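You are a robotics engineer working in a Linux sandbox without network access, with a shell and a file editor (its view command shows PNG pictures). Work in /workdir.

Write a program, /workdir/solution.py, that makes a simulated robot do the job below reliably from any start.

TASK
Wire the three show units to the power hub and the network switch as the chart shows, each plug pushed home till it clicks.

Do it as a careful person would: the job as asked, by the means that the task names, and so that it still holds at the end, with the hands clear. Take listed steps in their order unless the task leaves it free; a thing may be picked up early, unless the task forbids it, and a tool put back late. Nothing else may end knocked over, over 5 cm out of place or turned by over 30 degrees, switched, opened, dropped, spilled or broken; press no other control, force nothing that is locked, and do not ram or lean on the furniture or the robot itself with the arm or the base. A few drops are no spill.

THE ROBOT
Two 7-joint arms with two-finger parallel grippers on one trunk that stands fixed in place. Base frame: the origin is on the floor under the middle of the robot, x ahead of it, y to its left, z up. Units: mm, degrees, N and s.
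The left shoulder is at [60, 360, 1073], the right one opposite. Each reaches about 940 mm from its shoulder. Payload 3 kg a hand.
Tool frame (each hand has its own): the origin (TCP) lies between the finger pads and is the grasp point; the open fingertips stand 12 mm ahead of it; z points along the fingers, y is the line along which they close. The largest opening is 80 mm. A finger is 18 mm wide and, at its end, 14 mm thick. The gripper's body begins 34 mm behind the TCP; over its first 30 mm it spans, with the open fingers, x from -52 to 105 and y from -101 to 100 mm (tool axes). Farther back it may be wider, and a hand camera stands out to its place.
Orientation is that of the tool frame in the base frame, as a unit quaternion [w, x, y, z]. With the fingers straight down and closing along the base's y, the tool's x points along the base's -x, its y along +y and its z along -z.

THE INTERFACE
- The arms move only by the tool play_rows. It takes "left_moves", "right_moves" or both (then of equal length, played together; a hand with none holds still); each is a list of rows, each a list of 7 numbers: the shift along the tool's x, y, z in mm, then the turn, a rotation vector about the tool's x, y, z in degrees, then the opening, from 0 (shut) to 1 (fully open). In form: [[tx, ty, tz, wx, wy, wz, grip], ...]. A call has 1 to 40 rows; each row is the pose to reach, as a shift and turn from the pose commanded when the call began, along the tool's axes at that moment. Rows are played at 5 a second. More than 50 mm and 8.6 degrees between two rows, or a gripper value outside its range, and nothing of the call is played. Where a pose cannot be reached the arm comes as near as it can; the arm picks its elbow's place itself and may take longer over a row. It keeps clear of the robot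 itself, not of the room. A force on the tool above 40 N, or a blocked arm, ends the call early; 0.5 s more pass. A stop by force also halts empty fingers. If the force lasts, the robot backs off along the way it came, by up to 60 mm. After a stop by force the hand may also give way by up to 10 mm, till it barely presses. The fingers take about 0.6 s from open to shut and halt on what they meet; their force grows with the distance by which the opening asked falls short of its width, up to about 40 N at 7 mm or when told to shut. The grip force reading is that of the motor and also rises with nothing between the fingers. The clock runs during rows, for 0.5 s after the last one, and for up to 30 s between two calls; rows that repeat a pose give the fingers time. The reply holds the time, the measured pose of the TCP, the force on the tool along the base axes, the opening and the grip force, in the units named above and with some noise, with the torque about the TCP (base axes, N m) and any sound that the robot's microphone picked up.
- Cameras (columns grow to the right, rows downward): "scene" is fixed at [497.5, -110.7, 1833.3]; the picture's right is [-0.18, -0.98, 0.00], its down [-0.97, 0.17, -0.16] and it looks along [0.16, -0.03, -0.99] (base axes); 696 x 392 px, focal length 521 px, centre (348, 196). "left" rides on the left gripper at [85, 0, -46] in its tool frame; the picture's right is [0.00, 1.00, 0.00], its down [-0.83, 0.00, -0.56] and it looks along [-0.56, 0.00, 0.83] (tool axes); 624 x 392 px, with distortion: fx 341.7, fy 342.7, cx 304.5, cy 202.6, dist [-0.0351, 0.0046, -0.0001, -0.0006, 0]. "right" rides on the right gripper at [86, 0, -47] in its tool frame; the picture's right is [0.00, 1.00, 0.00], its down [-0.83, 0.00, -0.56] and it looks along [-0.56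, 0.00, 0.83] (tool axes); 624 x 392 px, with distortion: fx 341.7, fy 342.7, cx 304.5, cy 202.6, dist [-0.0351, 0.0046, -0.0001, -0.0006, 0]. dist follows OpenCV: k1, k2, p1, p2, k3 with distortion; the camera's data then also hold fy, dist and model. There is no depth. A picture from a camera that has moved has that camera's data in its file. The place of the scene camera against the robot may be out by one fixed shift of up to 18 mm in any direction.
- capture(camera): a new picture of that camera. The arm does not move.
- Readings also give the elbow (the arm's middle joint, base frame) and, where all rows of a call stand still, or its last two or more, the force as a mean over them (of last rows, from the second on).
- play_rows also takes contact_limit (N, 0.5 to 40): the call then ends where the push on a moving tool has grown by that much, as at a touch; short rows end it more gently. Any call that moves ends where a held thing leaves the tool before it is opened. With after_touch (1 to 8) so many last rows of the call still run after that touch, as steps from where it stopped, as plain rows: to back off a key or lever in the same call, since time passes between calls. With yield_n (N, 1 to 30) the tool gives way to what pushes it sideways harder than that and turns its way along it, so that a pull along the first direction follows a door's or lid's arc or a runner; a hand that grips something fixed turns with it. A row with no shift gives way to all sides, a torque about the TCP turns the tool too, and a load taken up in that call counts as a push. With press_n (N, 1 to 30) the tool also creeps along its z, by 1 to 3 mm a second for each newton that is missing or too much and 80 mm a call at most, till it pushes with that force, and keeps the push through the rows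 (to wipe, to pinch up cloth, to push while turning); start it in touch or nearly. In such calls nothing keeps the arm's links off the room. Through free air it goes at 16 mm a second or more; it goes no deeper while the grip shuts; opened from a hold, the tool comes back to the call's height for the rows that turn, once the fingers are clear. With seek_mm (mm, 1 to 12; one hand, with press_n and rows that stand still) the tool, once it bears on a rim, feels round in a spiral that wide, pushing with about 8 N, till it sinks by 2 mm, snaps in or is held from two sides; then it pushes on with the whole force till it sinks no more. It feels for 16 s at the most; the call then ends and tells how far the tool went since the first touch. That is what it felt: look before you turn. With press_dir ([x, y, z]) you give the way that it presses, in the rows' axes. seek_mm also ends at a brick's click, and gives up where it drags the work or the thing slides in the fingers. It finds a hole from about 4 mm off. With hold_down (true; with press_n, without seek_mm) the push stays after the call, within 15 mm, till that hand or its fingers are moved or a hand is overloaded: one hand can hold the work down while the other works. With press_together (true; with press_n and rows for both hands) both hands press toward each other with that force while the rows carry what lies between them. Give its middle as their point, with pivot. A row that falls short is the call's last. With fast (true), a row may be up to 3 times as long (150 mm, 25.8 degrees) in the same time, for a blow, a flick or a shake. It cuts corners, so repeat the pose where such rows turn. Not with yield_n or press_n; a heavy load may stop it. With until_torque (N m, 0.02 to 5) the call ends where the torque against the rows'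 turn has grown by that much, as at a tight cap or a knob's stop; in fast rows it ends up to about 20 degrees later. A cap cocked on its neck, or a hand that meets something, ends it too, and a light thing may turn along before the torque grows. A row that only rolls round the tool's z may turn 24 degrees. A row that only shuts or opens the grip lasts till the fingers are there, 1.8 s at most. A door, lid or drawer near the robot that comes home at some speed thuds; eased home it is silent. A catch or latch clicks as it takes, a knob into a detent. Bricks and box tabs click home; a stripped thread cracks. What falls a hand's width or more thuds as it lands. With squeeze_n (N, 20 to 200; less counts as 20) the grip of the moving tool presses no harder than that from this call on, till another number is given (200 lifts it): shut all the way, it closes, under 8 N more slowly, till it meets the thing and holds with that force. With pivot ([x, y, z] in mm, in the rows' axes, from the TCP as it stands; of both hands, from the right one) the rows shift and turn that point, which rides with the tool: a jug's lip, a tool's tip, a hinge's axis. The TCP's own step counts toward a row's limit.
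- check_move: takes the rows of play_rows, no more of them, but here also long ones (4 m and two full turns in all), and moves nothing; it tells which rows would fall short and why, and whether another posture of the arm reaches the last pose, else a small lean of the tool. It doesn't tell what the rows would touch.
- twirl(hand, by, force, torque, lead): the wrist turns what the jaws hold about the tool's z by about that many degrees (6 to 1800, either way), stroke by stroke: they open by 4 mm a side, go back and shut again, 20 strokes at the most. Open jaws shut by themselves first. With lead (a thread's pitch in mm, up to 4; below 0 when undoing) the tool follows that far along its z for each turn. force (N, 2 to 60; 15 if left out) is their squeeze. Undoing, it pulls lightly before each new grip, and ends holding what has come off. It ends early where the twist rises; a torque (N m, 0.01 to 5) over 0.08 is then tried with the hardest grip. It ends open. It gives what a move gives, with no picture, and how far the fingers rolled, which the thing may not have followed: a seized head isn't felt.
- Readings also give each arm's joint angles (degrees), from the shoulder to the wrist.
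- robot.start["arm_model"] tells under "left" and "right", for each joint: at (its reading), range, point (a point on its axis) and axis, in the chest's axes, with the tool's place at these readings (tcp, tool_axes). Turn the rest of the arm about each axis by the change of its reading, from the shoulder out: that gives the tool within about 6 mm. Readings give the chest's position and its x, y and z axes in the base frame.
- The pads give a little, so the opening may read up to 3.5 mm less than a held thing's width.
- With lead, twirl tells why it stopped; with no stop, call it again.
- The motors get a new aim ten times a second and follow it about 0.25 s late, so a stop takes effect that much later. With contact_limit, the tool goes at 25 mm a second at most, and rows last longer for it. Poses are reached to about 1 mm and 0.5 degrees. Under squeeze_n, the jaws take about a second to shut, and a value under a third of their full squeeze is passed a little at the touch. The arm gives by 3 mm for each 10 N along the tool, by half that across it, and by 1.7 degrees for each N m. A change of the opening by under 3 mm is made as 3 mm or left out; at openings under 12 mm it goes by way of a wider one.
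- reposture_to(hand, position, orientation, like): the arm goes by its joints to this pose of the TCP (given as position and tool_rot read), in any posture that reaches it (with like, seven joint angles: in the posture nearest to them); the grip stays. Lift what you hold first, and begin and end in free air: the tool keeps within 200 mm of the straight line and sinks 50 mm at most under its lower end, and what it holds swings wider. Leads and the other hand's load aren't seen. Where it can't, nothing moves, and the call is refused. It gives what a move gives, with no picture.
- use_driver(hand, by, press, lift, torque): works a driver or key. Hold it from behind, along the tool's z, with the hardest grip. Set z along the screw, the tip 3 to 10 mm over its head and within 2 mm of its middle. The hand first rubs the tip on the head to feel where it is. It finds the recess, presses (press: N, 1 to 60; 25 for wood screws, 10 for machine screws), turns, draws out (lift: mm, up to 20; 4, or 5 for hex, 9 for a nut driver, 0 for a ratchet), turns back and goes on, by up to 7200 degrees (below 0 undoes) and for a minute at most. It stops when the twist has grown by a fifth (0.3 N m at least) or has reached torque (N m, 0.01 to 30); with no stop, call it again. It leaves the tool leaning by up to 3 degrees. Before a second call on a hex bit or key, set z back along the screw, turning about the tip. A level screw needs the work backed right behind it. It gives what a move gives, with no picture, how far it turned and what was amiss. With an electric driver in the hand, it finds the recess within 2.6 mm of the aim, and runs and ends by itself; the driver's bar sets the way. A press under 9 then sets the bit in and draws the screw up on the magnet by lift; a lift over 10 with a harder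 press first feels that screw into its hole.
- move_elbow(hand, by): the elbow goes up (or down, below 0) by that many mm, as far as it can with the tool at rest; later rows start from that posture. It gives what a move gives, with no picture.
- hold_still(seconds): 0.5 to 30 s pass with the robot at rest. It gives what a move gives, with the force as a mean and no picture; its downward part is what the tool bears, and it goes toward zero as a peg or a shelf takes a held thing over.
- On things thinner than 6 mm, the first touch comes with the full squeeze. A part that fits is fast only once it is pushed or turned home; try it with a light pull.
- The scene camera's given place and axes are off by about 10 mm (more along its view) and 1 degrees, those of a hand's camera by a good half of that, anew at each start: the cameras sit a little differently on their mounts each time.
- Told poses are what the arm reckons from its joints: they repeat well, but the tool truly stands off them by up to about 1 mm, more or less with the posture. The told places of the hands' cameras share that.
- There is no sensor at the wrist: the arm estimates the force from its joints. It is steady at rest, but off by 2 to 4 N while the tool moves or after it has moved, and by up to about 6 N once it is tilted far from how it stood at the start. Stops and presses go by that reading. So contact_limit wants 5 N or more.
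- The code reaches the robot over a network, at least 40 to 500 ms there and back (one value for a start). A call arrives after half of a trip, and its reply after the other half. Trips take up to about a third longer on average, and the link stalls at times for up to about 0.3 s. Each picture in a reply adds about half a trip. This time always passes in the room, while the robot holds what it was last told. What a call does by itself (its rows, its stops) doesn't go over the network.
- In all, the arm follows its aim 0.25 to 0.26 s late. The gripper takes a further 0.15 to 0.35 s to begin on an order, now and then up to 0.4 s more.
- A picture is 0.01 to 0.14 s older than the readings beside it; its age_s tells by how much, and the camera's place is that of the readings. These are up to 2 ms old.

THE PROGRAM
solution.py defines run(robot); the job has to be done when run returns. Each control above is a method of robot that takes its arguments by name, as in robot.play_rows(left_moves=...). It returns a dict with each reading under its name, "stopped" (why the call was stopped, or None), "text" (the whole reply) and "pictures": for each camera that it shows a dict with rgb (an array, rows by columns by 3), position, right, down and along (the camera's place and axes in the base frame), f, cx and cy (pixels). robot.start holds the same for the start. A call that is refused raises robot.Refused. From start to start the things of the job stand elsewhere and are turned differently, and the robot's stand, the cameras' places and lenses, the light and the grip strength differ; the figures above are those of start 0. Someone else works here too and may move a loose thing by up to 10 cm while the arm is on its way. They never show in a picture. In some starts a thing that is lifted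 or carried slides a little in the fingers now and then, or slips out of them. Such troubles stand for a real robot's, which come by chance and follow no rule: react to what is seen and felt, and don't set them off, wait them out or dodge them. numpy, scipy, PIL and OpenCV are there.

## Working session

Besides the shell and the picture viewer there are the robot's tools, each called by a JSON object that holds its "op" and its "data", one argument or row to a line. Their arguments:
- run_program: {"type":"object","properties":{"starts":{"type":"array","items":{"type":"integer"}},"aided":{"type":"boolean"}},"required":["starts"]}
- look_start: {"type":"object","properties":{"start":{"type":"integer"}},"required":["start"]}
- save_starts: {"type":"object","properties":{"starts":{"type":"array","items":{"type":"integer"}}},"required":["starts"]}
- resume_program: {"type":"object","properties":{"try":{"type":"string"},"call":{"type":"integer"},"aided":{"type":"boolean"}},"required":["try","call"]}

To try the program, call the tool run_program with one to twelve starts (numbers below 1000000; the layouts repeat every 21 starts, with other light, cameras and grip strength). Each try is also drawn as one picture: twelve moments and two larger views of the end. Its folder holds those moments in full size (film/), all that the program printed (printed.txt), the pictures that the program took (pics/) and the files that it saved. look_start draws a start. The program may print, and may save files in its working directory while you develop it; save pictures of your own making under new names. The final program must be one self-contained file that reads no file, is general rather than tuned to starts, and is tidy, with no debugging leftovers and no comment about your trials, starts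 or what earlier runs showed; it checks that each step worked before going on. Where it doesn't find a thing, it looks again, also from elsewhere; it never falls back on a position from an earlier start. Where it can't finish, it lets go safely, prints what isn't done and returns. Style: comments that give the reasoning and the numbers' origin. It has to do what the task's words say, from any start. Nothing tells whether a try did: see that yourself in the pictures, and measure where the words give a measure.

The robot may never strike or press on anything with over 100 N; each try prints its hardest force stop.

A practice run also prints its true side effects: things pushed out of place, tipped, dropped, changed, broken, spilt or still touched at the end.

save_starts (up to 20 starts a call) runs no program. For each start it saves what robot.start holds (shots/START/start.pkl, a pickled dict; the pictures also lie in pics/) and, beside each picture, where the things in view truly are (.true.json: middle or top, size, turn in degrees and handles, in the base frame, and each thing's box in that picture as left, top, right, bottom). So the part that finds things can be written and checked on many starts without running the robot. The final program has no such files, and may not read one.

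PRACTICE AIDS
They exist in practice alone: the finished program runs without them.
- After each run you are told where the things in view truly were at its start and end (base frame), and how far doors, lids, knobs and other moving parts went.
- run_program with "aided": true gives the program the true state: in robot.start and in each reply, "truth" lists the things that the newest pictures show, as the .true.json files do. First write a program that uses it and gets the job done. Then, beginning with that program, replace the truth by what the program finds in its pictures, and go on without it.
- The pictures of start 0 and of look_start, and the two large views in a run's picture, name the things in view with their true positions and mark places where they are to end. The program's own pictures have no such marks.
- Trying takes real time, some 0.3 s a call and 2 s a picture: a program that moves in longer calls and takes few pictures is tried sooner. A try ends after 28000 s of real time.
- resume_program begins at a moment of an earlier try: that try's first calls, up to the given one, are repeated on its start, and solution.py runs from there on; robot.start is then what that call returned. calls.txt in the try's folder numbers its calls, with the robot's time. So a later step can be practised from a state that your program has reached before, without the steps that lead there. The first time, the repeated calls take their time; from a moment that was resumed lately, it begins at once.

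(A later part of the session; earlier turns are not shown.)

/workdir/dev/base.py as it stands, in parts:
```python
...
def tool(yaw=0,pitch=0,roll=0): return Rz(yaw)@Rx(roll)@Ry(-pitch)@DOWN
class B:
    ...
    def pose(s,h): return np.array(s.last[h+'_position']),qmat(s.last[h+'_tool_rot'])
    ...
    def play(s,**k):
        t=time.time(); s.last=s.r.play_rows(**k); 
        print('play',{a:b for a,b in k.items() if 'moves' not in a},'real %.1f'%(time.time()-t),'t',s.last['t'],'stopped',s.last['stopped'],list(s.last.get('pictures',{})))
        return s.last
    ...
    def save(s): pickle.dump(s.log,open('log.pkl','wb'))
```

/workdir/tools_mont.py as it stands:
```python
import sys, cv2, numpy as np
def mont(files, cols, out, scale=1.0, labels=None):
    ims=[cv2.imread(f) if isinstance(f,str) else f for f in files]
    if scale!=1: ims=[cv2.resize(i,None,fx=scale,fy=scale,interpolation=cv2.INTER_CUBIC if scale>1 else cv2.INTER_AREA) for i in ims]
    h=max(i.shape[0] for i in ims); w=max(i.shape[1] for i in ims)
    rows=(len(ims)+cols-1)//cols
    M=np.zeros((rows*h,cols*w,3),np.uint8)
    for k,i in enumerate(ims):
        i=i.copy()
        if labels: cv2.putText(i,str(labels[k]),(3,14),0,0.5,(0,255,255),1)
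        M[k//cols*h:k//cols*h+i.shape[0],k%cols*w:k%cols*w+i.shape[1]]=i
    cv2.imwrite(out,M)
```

```bash
cd /workdir; ls -R runs/003_start0 | head -60; cut -c1-900 runs/003_start0/printed.txt | head -40; cat runs/003_start0/calls.txt | cut -c1-200; ls runs
```

```text
runs/003_start0:
calls.txt
film
film.png
log.pkl
pics
printed.txt
solution.py

runs/003_start0/film:
00_0s.png
01_0s.png
02_4s.png
03_4s.png
04_4s.png
05_9s.png
06_9s.png
07_14s.png
08_14s.png
09_14s.png
10_14s.png
11_14s.png

runs/003_start0/pics:
000_left.json
000_left.png
000_right.json
000_right.png
000_scene.json
000_scene.png
002_left.json
002_left.png
004_right.json
004_right.png
005_scene.json
005_scene.png
007_left.json
007_left.png
009_left.json
009_left.png
013_right.json
013_right.png
015_right.json
015_right.png
017_right.json
017_right.png
018_scene.json
018_scene.png
[{'name': 'red power lead', 'centre': [715.0, 140.0, 744.0], 'corners': [[668.0, 291.0, 745.0], [668.0, 291.0, 745.0], [753.0, -12.0, 745.0], [753.0, -12.0, 745.0]], 'top_z': 747.0}, {'name': 'red power plug', 'centre': [664.0, 310.0, 745.0], 'size': [10.0, 10.0, 44.0], 'yaw': 12.0, 'tilt': 90, 'foot_top_z': [739.0, 751.0]}, {'name': 'red power plug', 'centre': [756.0, -32.0, 745.0], 'size': [10.0, 10.0, 44.0], 'yaw': -173.0, 'tilt': 90, 'foot_top_z': [739.0, 751.0]}, {'name': 'blue network lead', 'centre': [642.0, -355.0, 744.0], 'corners': [[590.0, -206.0, 747.0], [590.0, -206.0, 747.0], [683.0, -507.0, 746.0], [683.0, -507.0, 746.0]], 'top_z': 747.0}, {'name': 'blue network plug', 'centre': [688.0, -528.0, 746.0], 'size': [14.0, 13.0, 47.0], 'yaw': -168.0, 'tilt': 90, 'foot_top_z': [740.0, 753.0]}, {'name': 'blue network plug', 'centre': [582.0, -186.0, 747.0], 'size': [14.0, 13.0, 47
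['Refused', 'start']
play {} real 0.8 t 1.4 stopped None []
   left at [699.9 169.8 900.5] err [-0.1 -0.2  0.5] 0.18 F [0.6, 0.8, 0.1] gap 79.9
t: 1.4
left_position: [699.9, 169.8, 900.5]
left_tool_rot: [0.13, -0.001, 0.992, -0.001]
left_wrist_force: [0.6, 0.8, 0.1]
left_ft_torque: [-0.15, -0.14, -0.1]
left_finger_gap: 79.9
left_grasp_force: 0.0
left_joint angles: [16.4, 27.3, 0.4, 111.8, -9.7, 27.0, 24.9]
left_elbow: [269.1, 297.9, 1316.0]
right_position: [449.4, -288.9, 1067.3]
right_tool_rot: [0.0, 0.0, 1.0, 0.0]
right_wrist_force: [-1.8, -0.9, -0.7]
right_ft_torque: [0.09, -0.25, 0.01]
right_finger_gap: 79.9
right_grasp_force: 0.0
right_joint angles: [5.2, -26.4, 4.8, 146.0, 2.4, 60.4, 8.3]
right_elbow: [-7.0, -359.0, 1392.9]
left joints allow a turn about the tool's z of: [260.0, -130.0]
chest position: [-0.2, 0.2, 1072.9]
chest axes: [[1.0, 0.0, 0.0002], [0.0, 1.0, 0.0], [-0.0002, 0.0, 1.0]]
dict_keys(['stopped', 'text', 't', 'left_position', 'left_tool_rot', 'left_wrist_force', 'left_ft_torque', 'left_finger_gap', 'left_grasp_force', 'left_joint angles', 'left_elbow', 'right_position', 'right_tool_rot', 'right_wrist_force', 'right_ft_torque', 'right_finger_gap', 'right_grasp_force', 'right_joint angles', 'right_elbow', "left joints allow a turn about the tool's z of", 'chest position', 'chest axes', 'truth', 'pictures'])
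[{'name': 'red power lead', 'centre': [715.0, 140.0, 744.0], 'corners': [[668.0, 291.0, 745.0], [668.0, 291.0, 745.0], [753.0, -12.0, 745.0], [753.0, -12.0, 745.0]], 'top_z': 747.0}, {'name': 'red power plug', 'centre': [664.0, 310.0, 745.0], 'size': [10.0, 10.0, 44.0], 'yaw': 12.0, 'tilt': 90, 'foot_top_z': [739.0, 751.0]}, {'name': 'red power plug', 'centre': [756.0, -32.0, 745.0], 'size': [10.0, 10.0, 44.0], 'yaw': -173.0, 'tilt': 90, 'foot_top_z': [739.0, 751.0]}, {'name': 'blue network lead', 'centre': [642.0, -355.0, 744.0], 'corners': [[590.0, -206.0, 747.0], [590.0, -206.0, 747.0], [683.0, -507.0, 746.0], [683.0, -507.0, 746.0]], 'top_z': 747.0}, {'name': 'blue network plug', 'centre': [688.0, -528.0, 746.0], 'size': [14.0, 13.0, 47.0], 'yaw': -168.0, 'tilt': 90, 'foot_top_z': [740.0, 753.0]}, {'name': 'blue network plug', 'centre': [582.0, -186.0, 747.0], 'size': [14.0, 13.0, 47
cap 1.0
taken
dict_keys(['stopped', 'text', 'taken', 'truth', 'pictures'])
play {} real 1.0 t 3.6 stopped None []
   right at [ 700.7 -329.9  900.2] err [0.7 0.1 0.2] 0.32 F [-2.7, -0.7, 1.4] gap 79.9
cap 0.9
cap 0.6
play {} real 0.6 t 5.1 stopped None []
   left at [780.2 190.7 811.1] err [0.2 0.7 1.1] 0.24 F [0.3, -0.5, 0.3] gap 79.9
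cap 0.9
play {} real 0.7 t 6.6 stopped None []
   left at [779.6  69.9 808. ] err [-0.4 -0.1 -2. ] 0.52 F [0.1, 0.7, 1.1] gap 79.9
cap 0.7
play {} real 1.4 t 9.2 stopped None []
1 1.4 s play_rows
2 1.4 s capture
3 3.6 s play_rows
4 3.6 s capture
5 3.8 s capture
6 5.1 s play_rows
7 5.2 s capture
8 6.6 s play_rows
9 6.6 s capture
10 9.2 s play_rows
11 10.7 s play_rows
12 10.8 s capture
13 12.2 s play_rows
14 12.2 s capture
15 13.6 s play_rows
16 13.6 s capture
17 13.7 s capture
18 13.8 s check_move
003_start0
```

View /workdir/runs/003_start0/film.png

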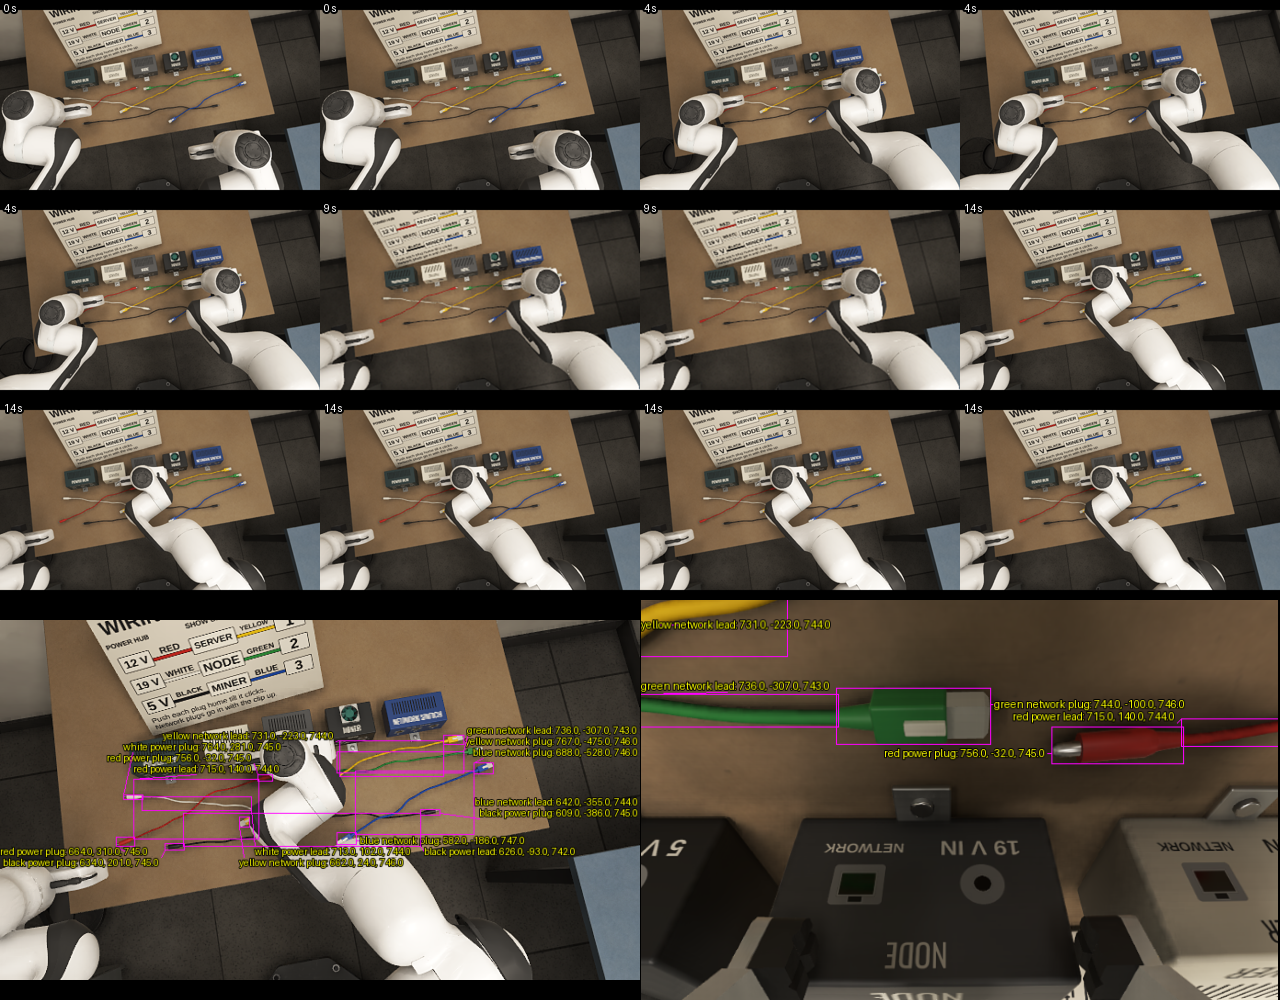

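```bash
cd /workdir; python3 -c "
from tools_mont import *
P='runs/003_start0/pics/'
mont([cv2.imread(P+f+'.png')[::-1,::-1] for f in ['002_left','004_right','007_left','009_left','013_right','015_right']],2,'v/a.png',1.5)
"
```

```text
(no output)
```

View /workdir/v/a.png

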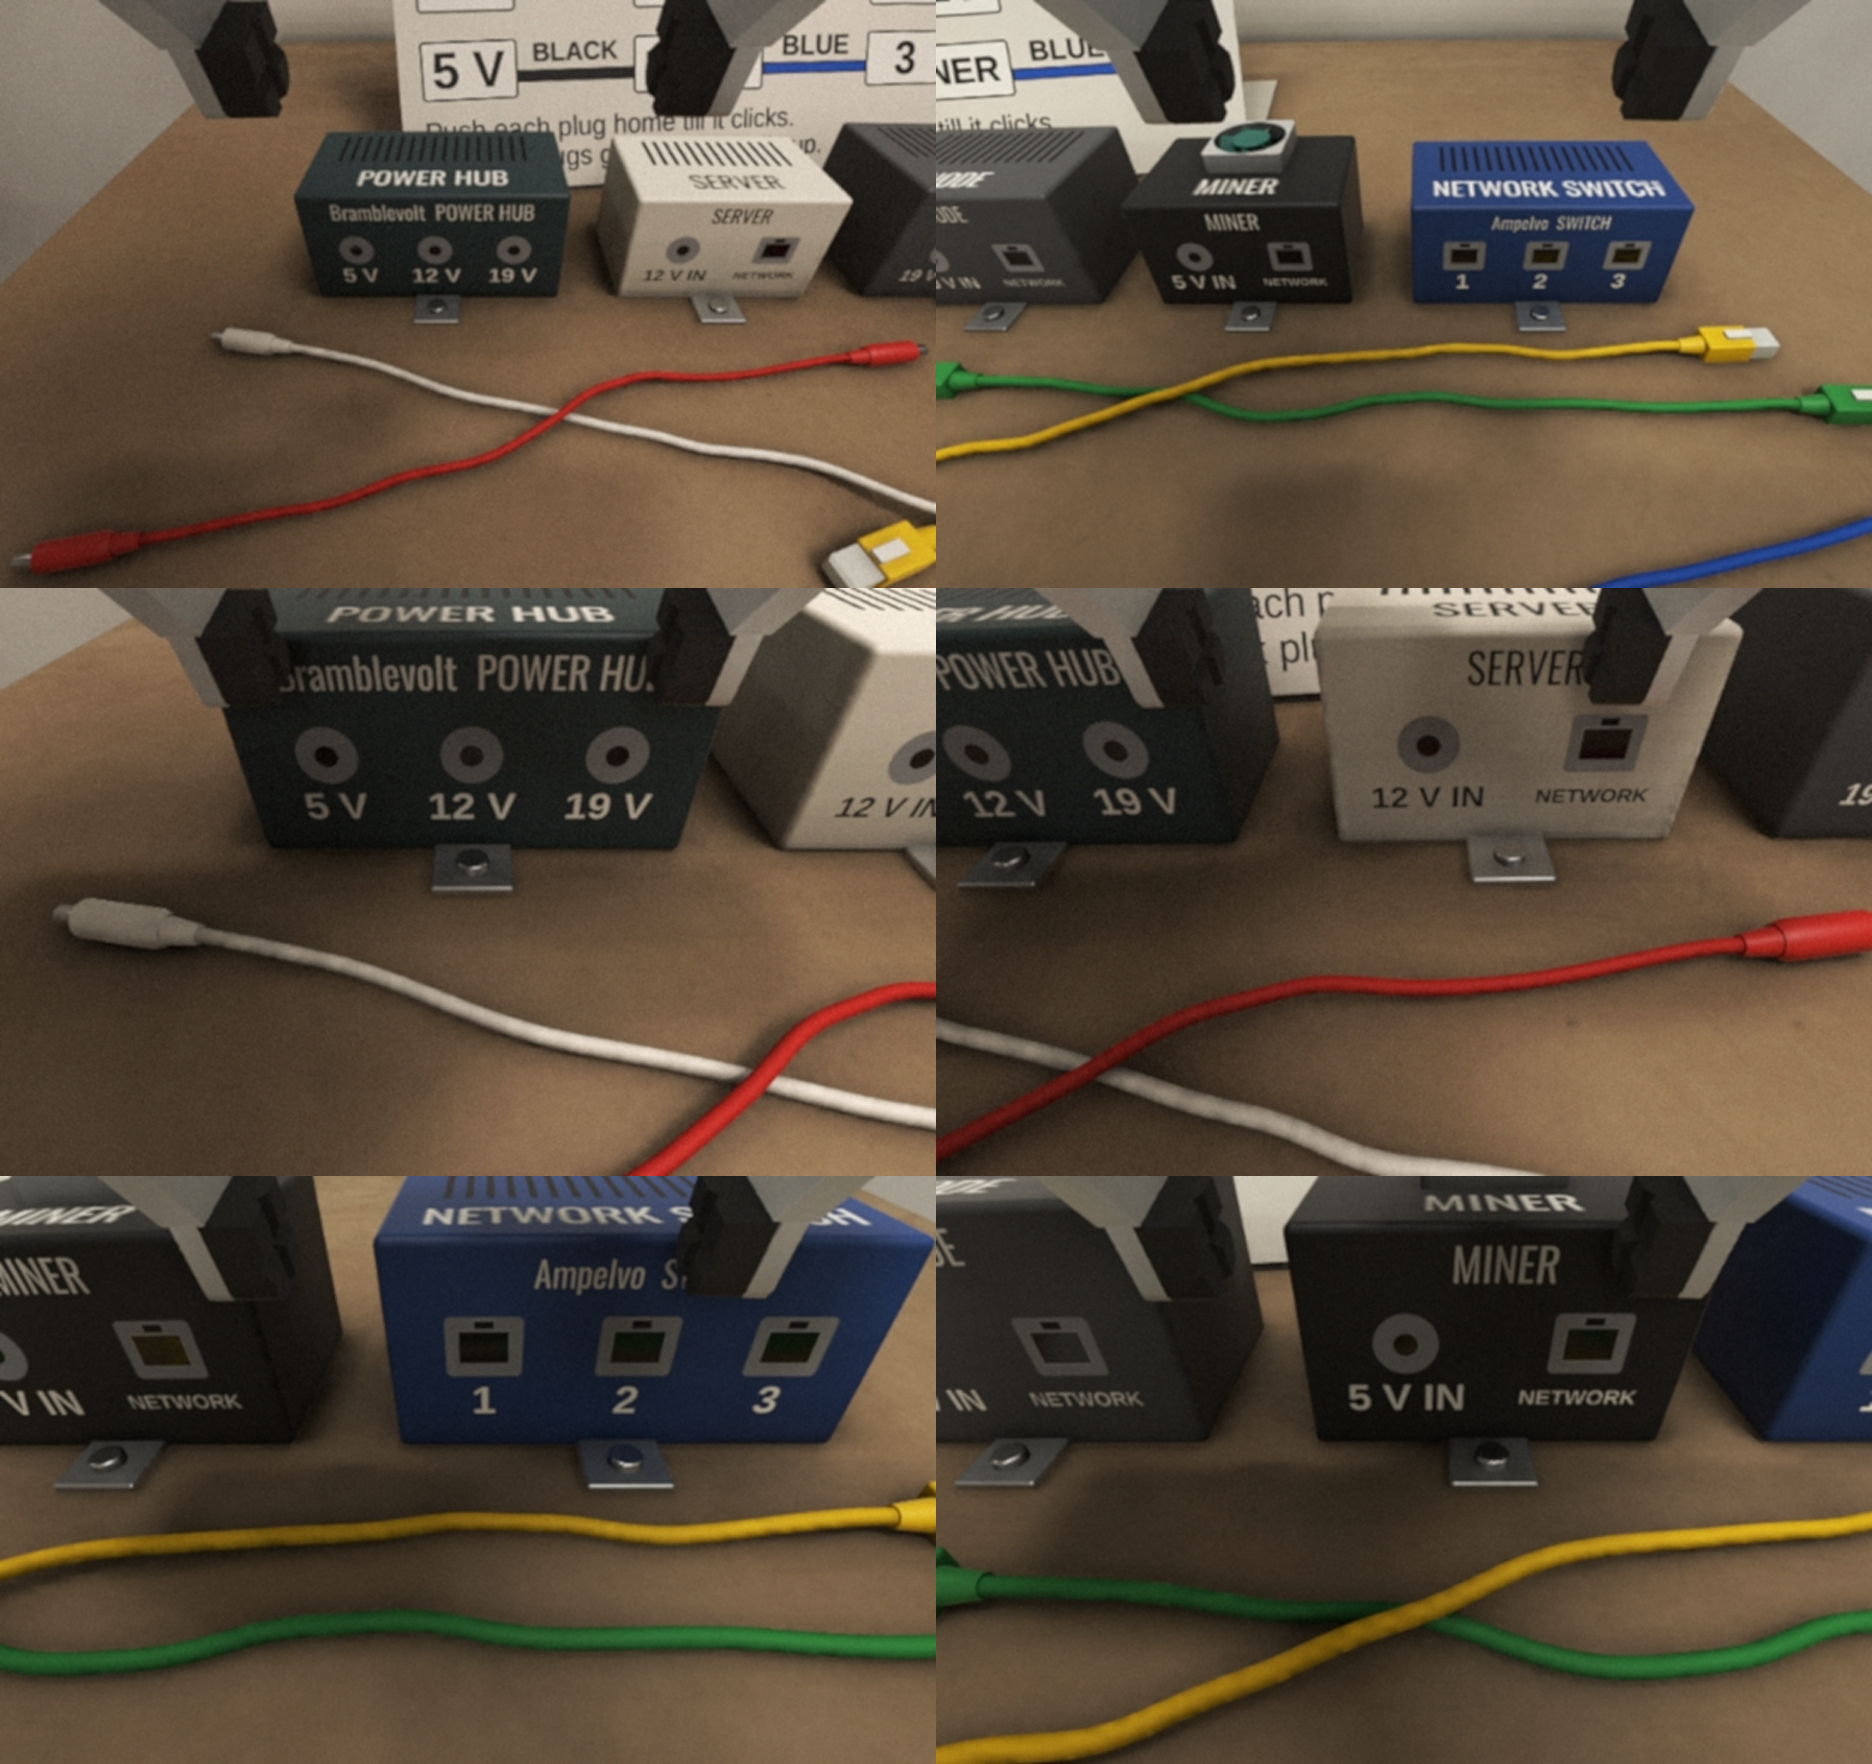

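```bash
cd /workdir; cat > dev/cam.py <<'E'
import numpy as np, cv2, json, pickle
def proj(c,P):
    P=np.asarray(P,float)-c['position']
    z=P@c['along']; x=P@c['right']/z; y=P@c['down']/z
    if 'dist' in c:
        k1,k2,p1,p2,k3=c['dist']; r=np.minimum(x*x+y*y,3); f=1+r*(k1+r*k2)
        x,y=x*f+2*p1*x*y+p2*(r+2*x*x), y*f+p1*(r+2*y*y)+2*p2*x*y
    u=np.stack([c['cx']+c['f']*x,c['cy']+c.get('fy',c['f'])*y],-1)
    u[z<5]=-1e4
    return u
def plane(c,o,a,b,na,nb):
    G=np.array(o)+np.arange(na)[None,:,None]*np.array(a)+np.arange(nb)[:,None,None]*np.array(b)
    u=proj(c,G).astype(np.float32)
    return cv2.remap(c['rgb'],u[...,0],u[...,1],cv2.INTER_LINEAR)
E
python3 -c "
import sys; sys.path.insert(0,'dev')
from cam import *
from tools_mont import *
ims=[]
for i in range(21):
    d=pickle.load(open(f'shots/{i}/start.pkl','rb'))['pictures']
    L=plane(d['left'],[930,650,740],[0,-1.3,0],[-1.3,0,0],1000,120); R=plane(d['right'],[930,650,740],[0,-1.3,0],[-1.3,0,0],1000,120)
    L[:,500:]=R[:,500:]
    for x in (800,850): L[int((930-x)/1.3),::4]=(255,0,0)
    ims.append(L[...,::-1])
mont(ims,2,'v/a.png',labels=list(range(21)))
"
```

```text
(no output)
```

View /workdir/v/a.png

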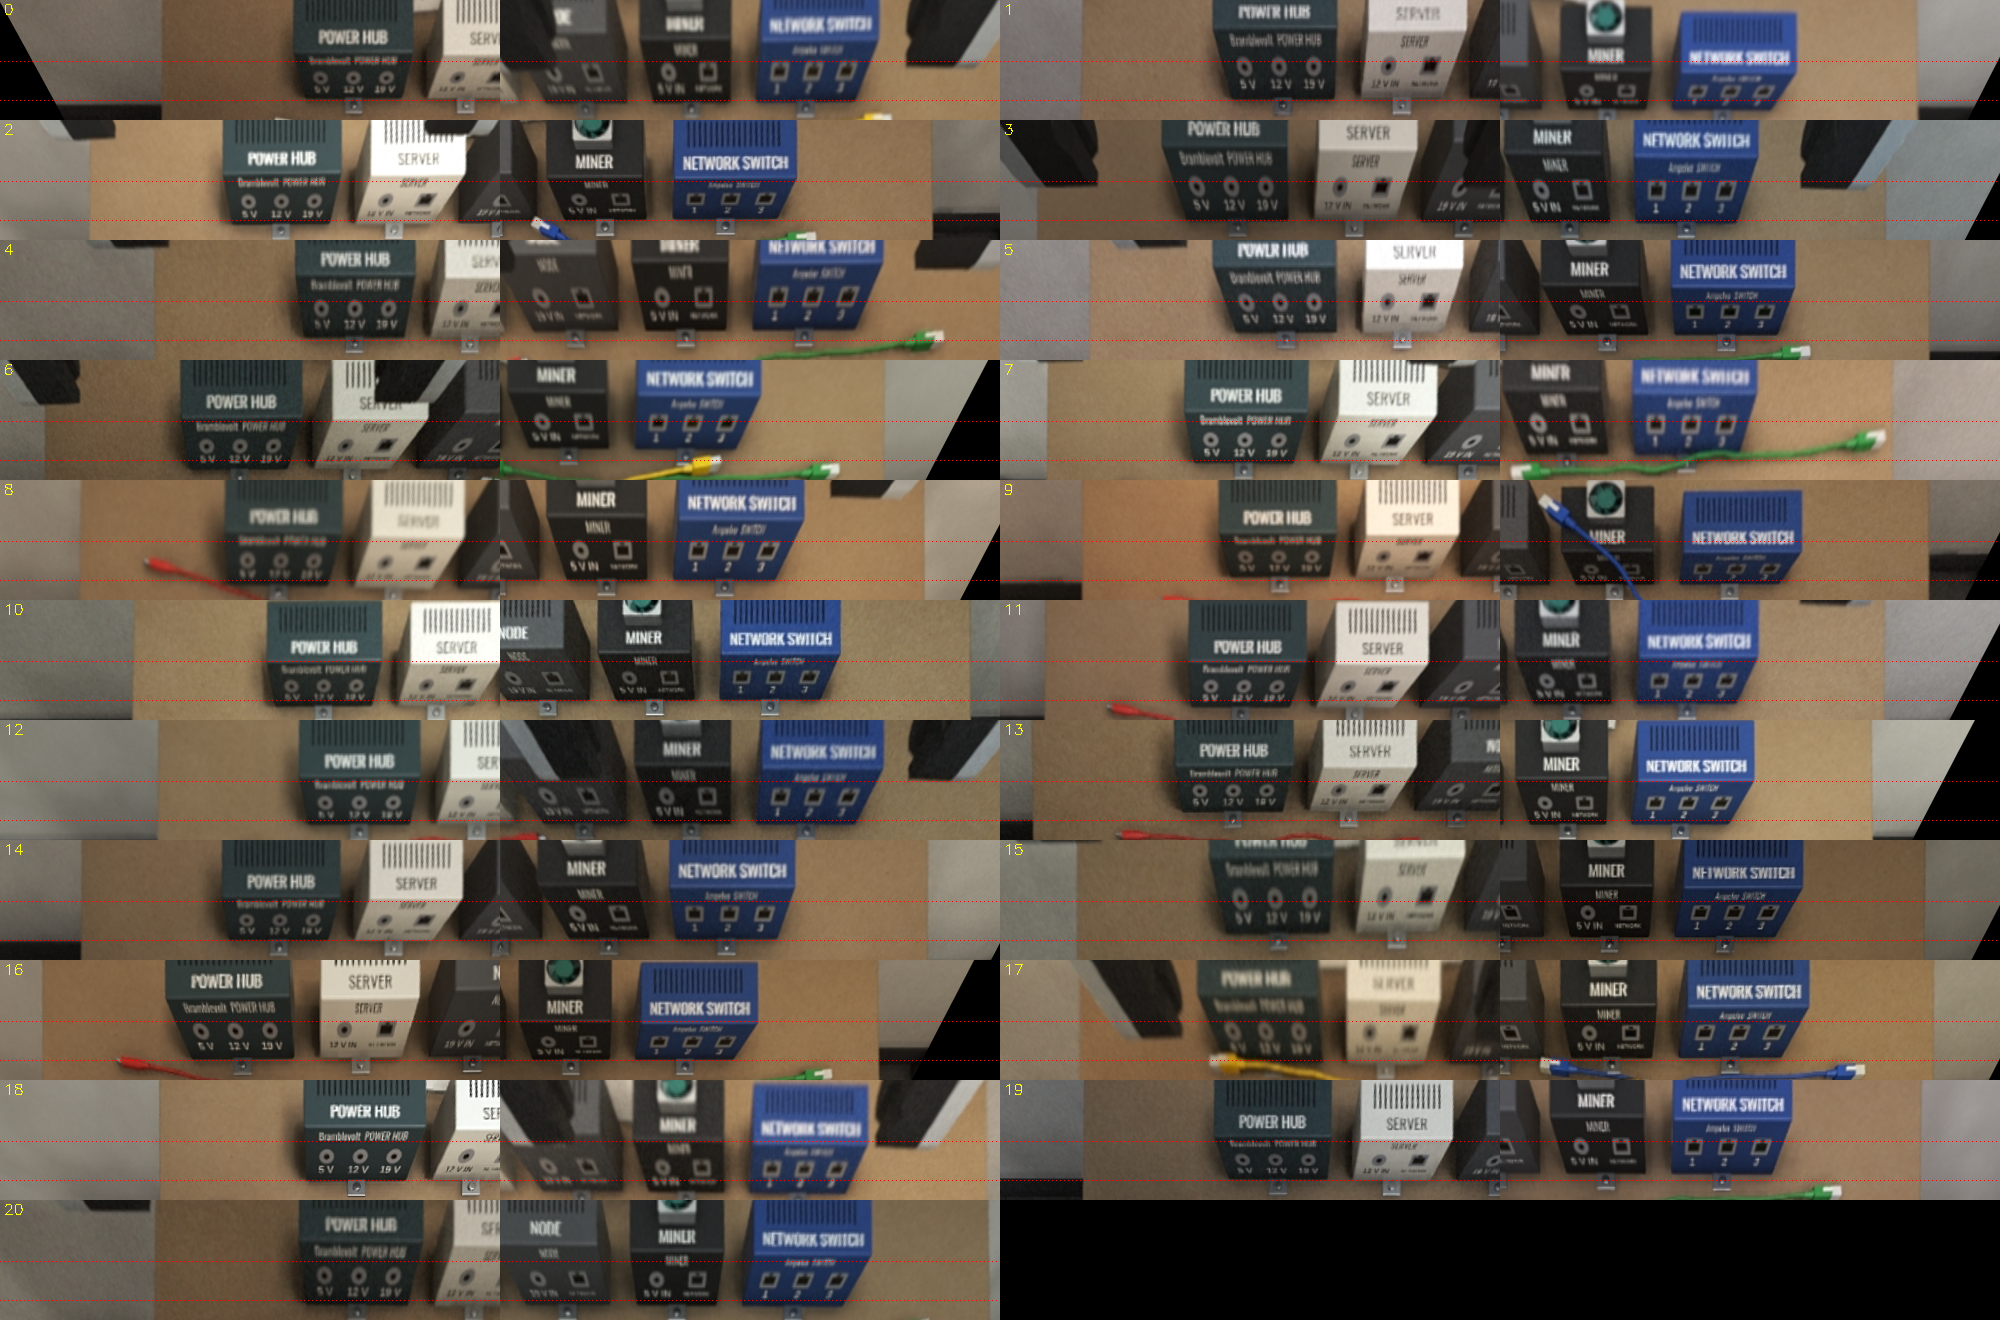

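```bash
cd /workdir; python3 -c "
import sys; sys.path.insert(0,'dev')
from cam import *
from tools_mont import *
log=pickle.load(open('runs/003_start0/log.pkl','rb'))
pics=[list(l['pictures'].values())[0] for l in log]
ims=[]
for k,y0 in [(3,270),(4,120),(5,-320),(6,-170)]:
    im=plane(pics[k],[803,y0,815],[0,-0.2,0],[0,0,-0.2],800,420).copy()
    im=(255*(im/255.)**0.7).astype(np.uint8)
    for j in range(0,800,50): im[:8,j]=(255,0,0); im[-8:,j]=(255,0,0)
    for j in range(25,420,50): im[j,:8]=(255,0,0);im[j,-8:]=(255,0,0)
    ims.append(im[...,::-1])
mont(ims,2,'v/a.png')
"
```

```text
(no output)
```

View /workdir/v/a.png

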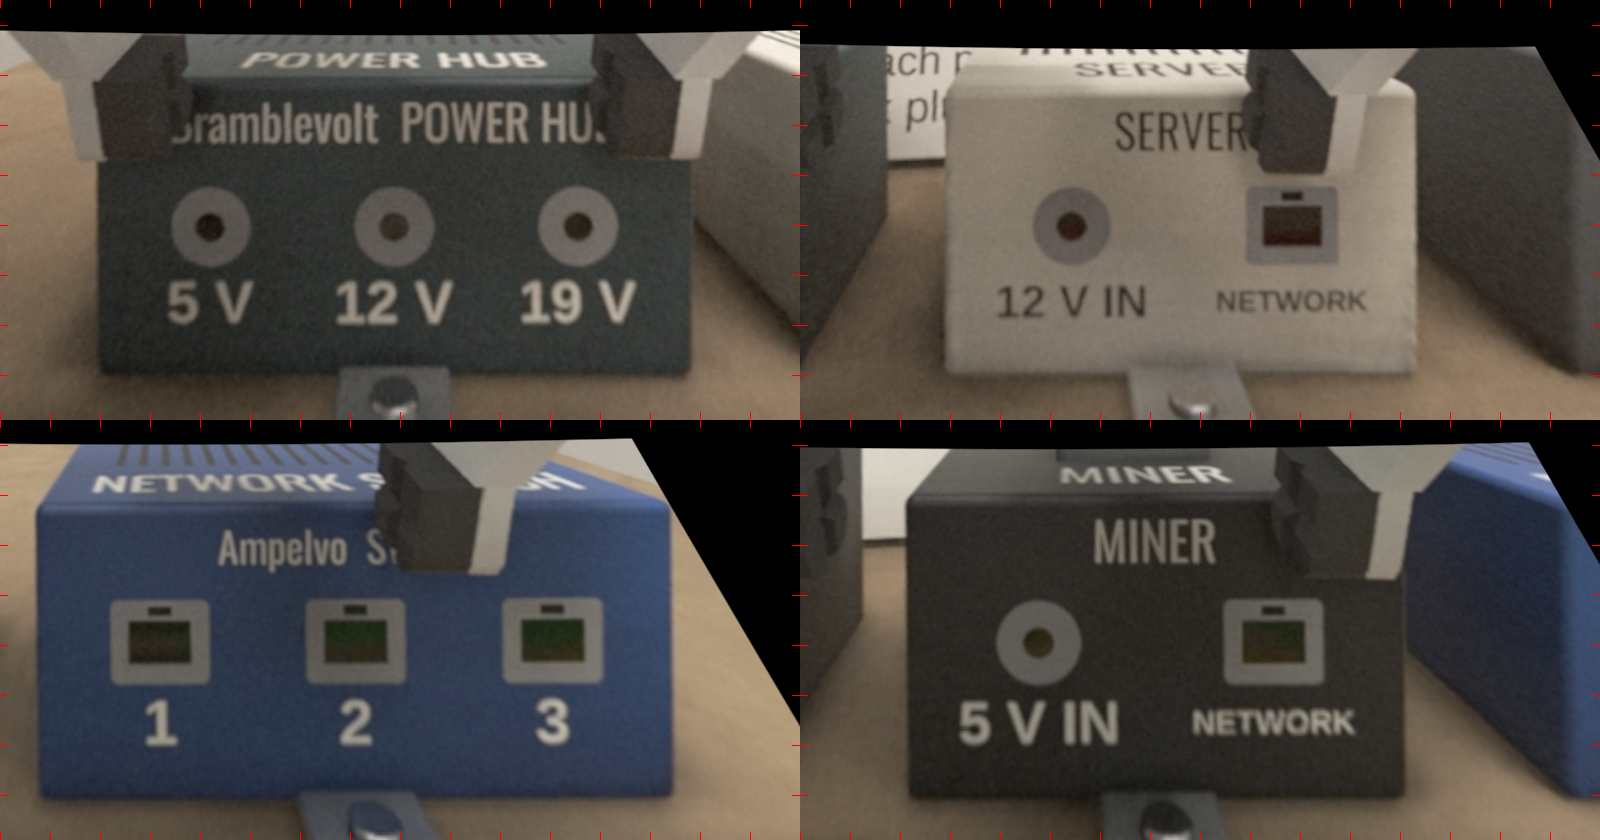

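```bash
cd /workdir; cat >> dev/base.py <<'E'
def snap(b,c,tag=''):
    r=b.r.capture(camera=c); p=dict(r['pictures'][c]); p['tag']=tag; p['cam']=c; p['read']={k:v for k,v in b.last.items() if k not in('pictures','text')}
    p['truth']=r.get('truth'); b.log.append(p); return p
def still(b,h,p,R,grip=None,n=2,**k):
    rows=b.rows(h,p,R,grip); rows+= [rows[-1]]*n
    r=b.play(**{h+'_moves':rows},**k); q,Q=b.pose(h)
    print('  ',h,'at',q,'err',np.round(q-p,1),'%.2f'%np.degrees(Rot.from_matrix(Q.T@R).magnitude()),'F',r[h+'_wrist_force'],'gap',r[h+'_finger_gap'])
    return r
E
cat dev/base.py > solution.py; cat >> solution.py <<'E'
def run(robot):
    b=B(robot)
    hub={635.8:190,497.5:282,517.2:335}[robot.start['left_position'][0]]
    mid=hub-290
    still(b,'right',[520,-420,1000],tool(0,0))
    for h,sg in [('left',1),('right',-1)]:
        for (x,y,z,yaw,pit,rol) in [(620,200,1000,0,10,0),(680,220,900,0,15,0),(700,290,870,-30,15,0),(700,150,870,35,10,0),(740,290,830,0,15,0),(770,290,805,0,15,0),(750,220,830,0,0,0),(720,220,830,0,25,20),(720,150,830,0,25,-20),(770,150,805,0,15,0),(740,100,830,-20,20,0),(680,120,900,0,15,0)]:
            still(b,h,[x,mid+sg*y,z],tool(sg*yaw,pit,sg*rol)); snap(b,h,'cal')
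        for g in (1,0.5,0.15,0):
            still(b,h,[600,sg*300,900],tool(0,-10),g,n=5); snap(b,h,'finger')
        still(b,h,[520,sg*420,1000],tool(0,0),1.)
    if hub==190:
        still(b,'left',[600,100,1000],tool(0,0),0.25)
        still(b,'right',[600,-200,1000],tool(90,45)); snap(b,'right','hand')
        still(b,'left',[600,100,1000],tool(90,0),0.25); snap(b,'right','hand')
        still(b,'left',[600,100,1000],tool(-90,0),0.25); snap(b,'right','hand')
    b.save()
E
```

```text
(no output)
```

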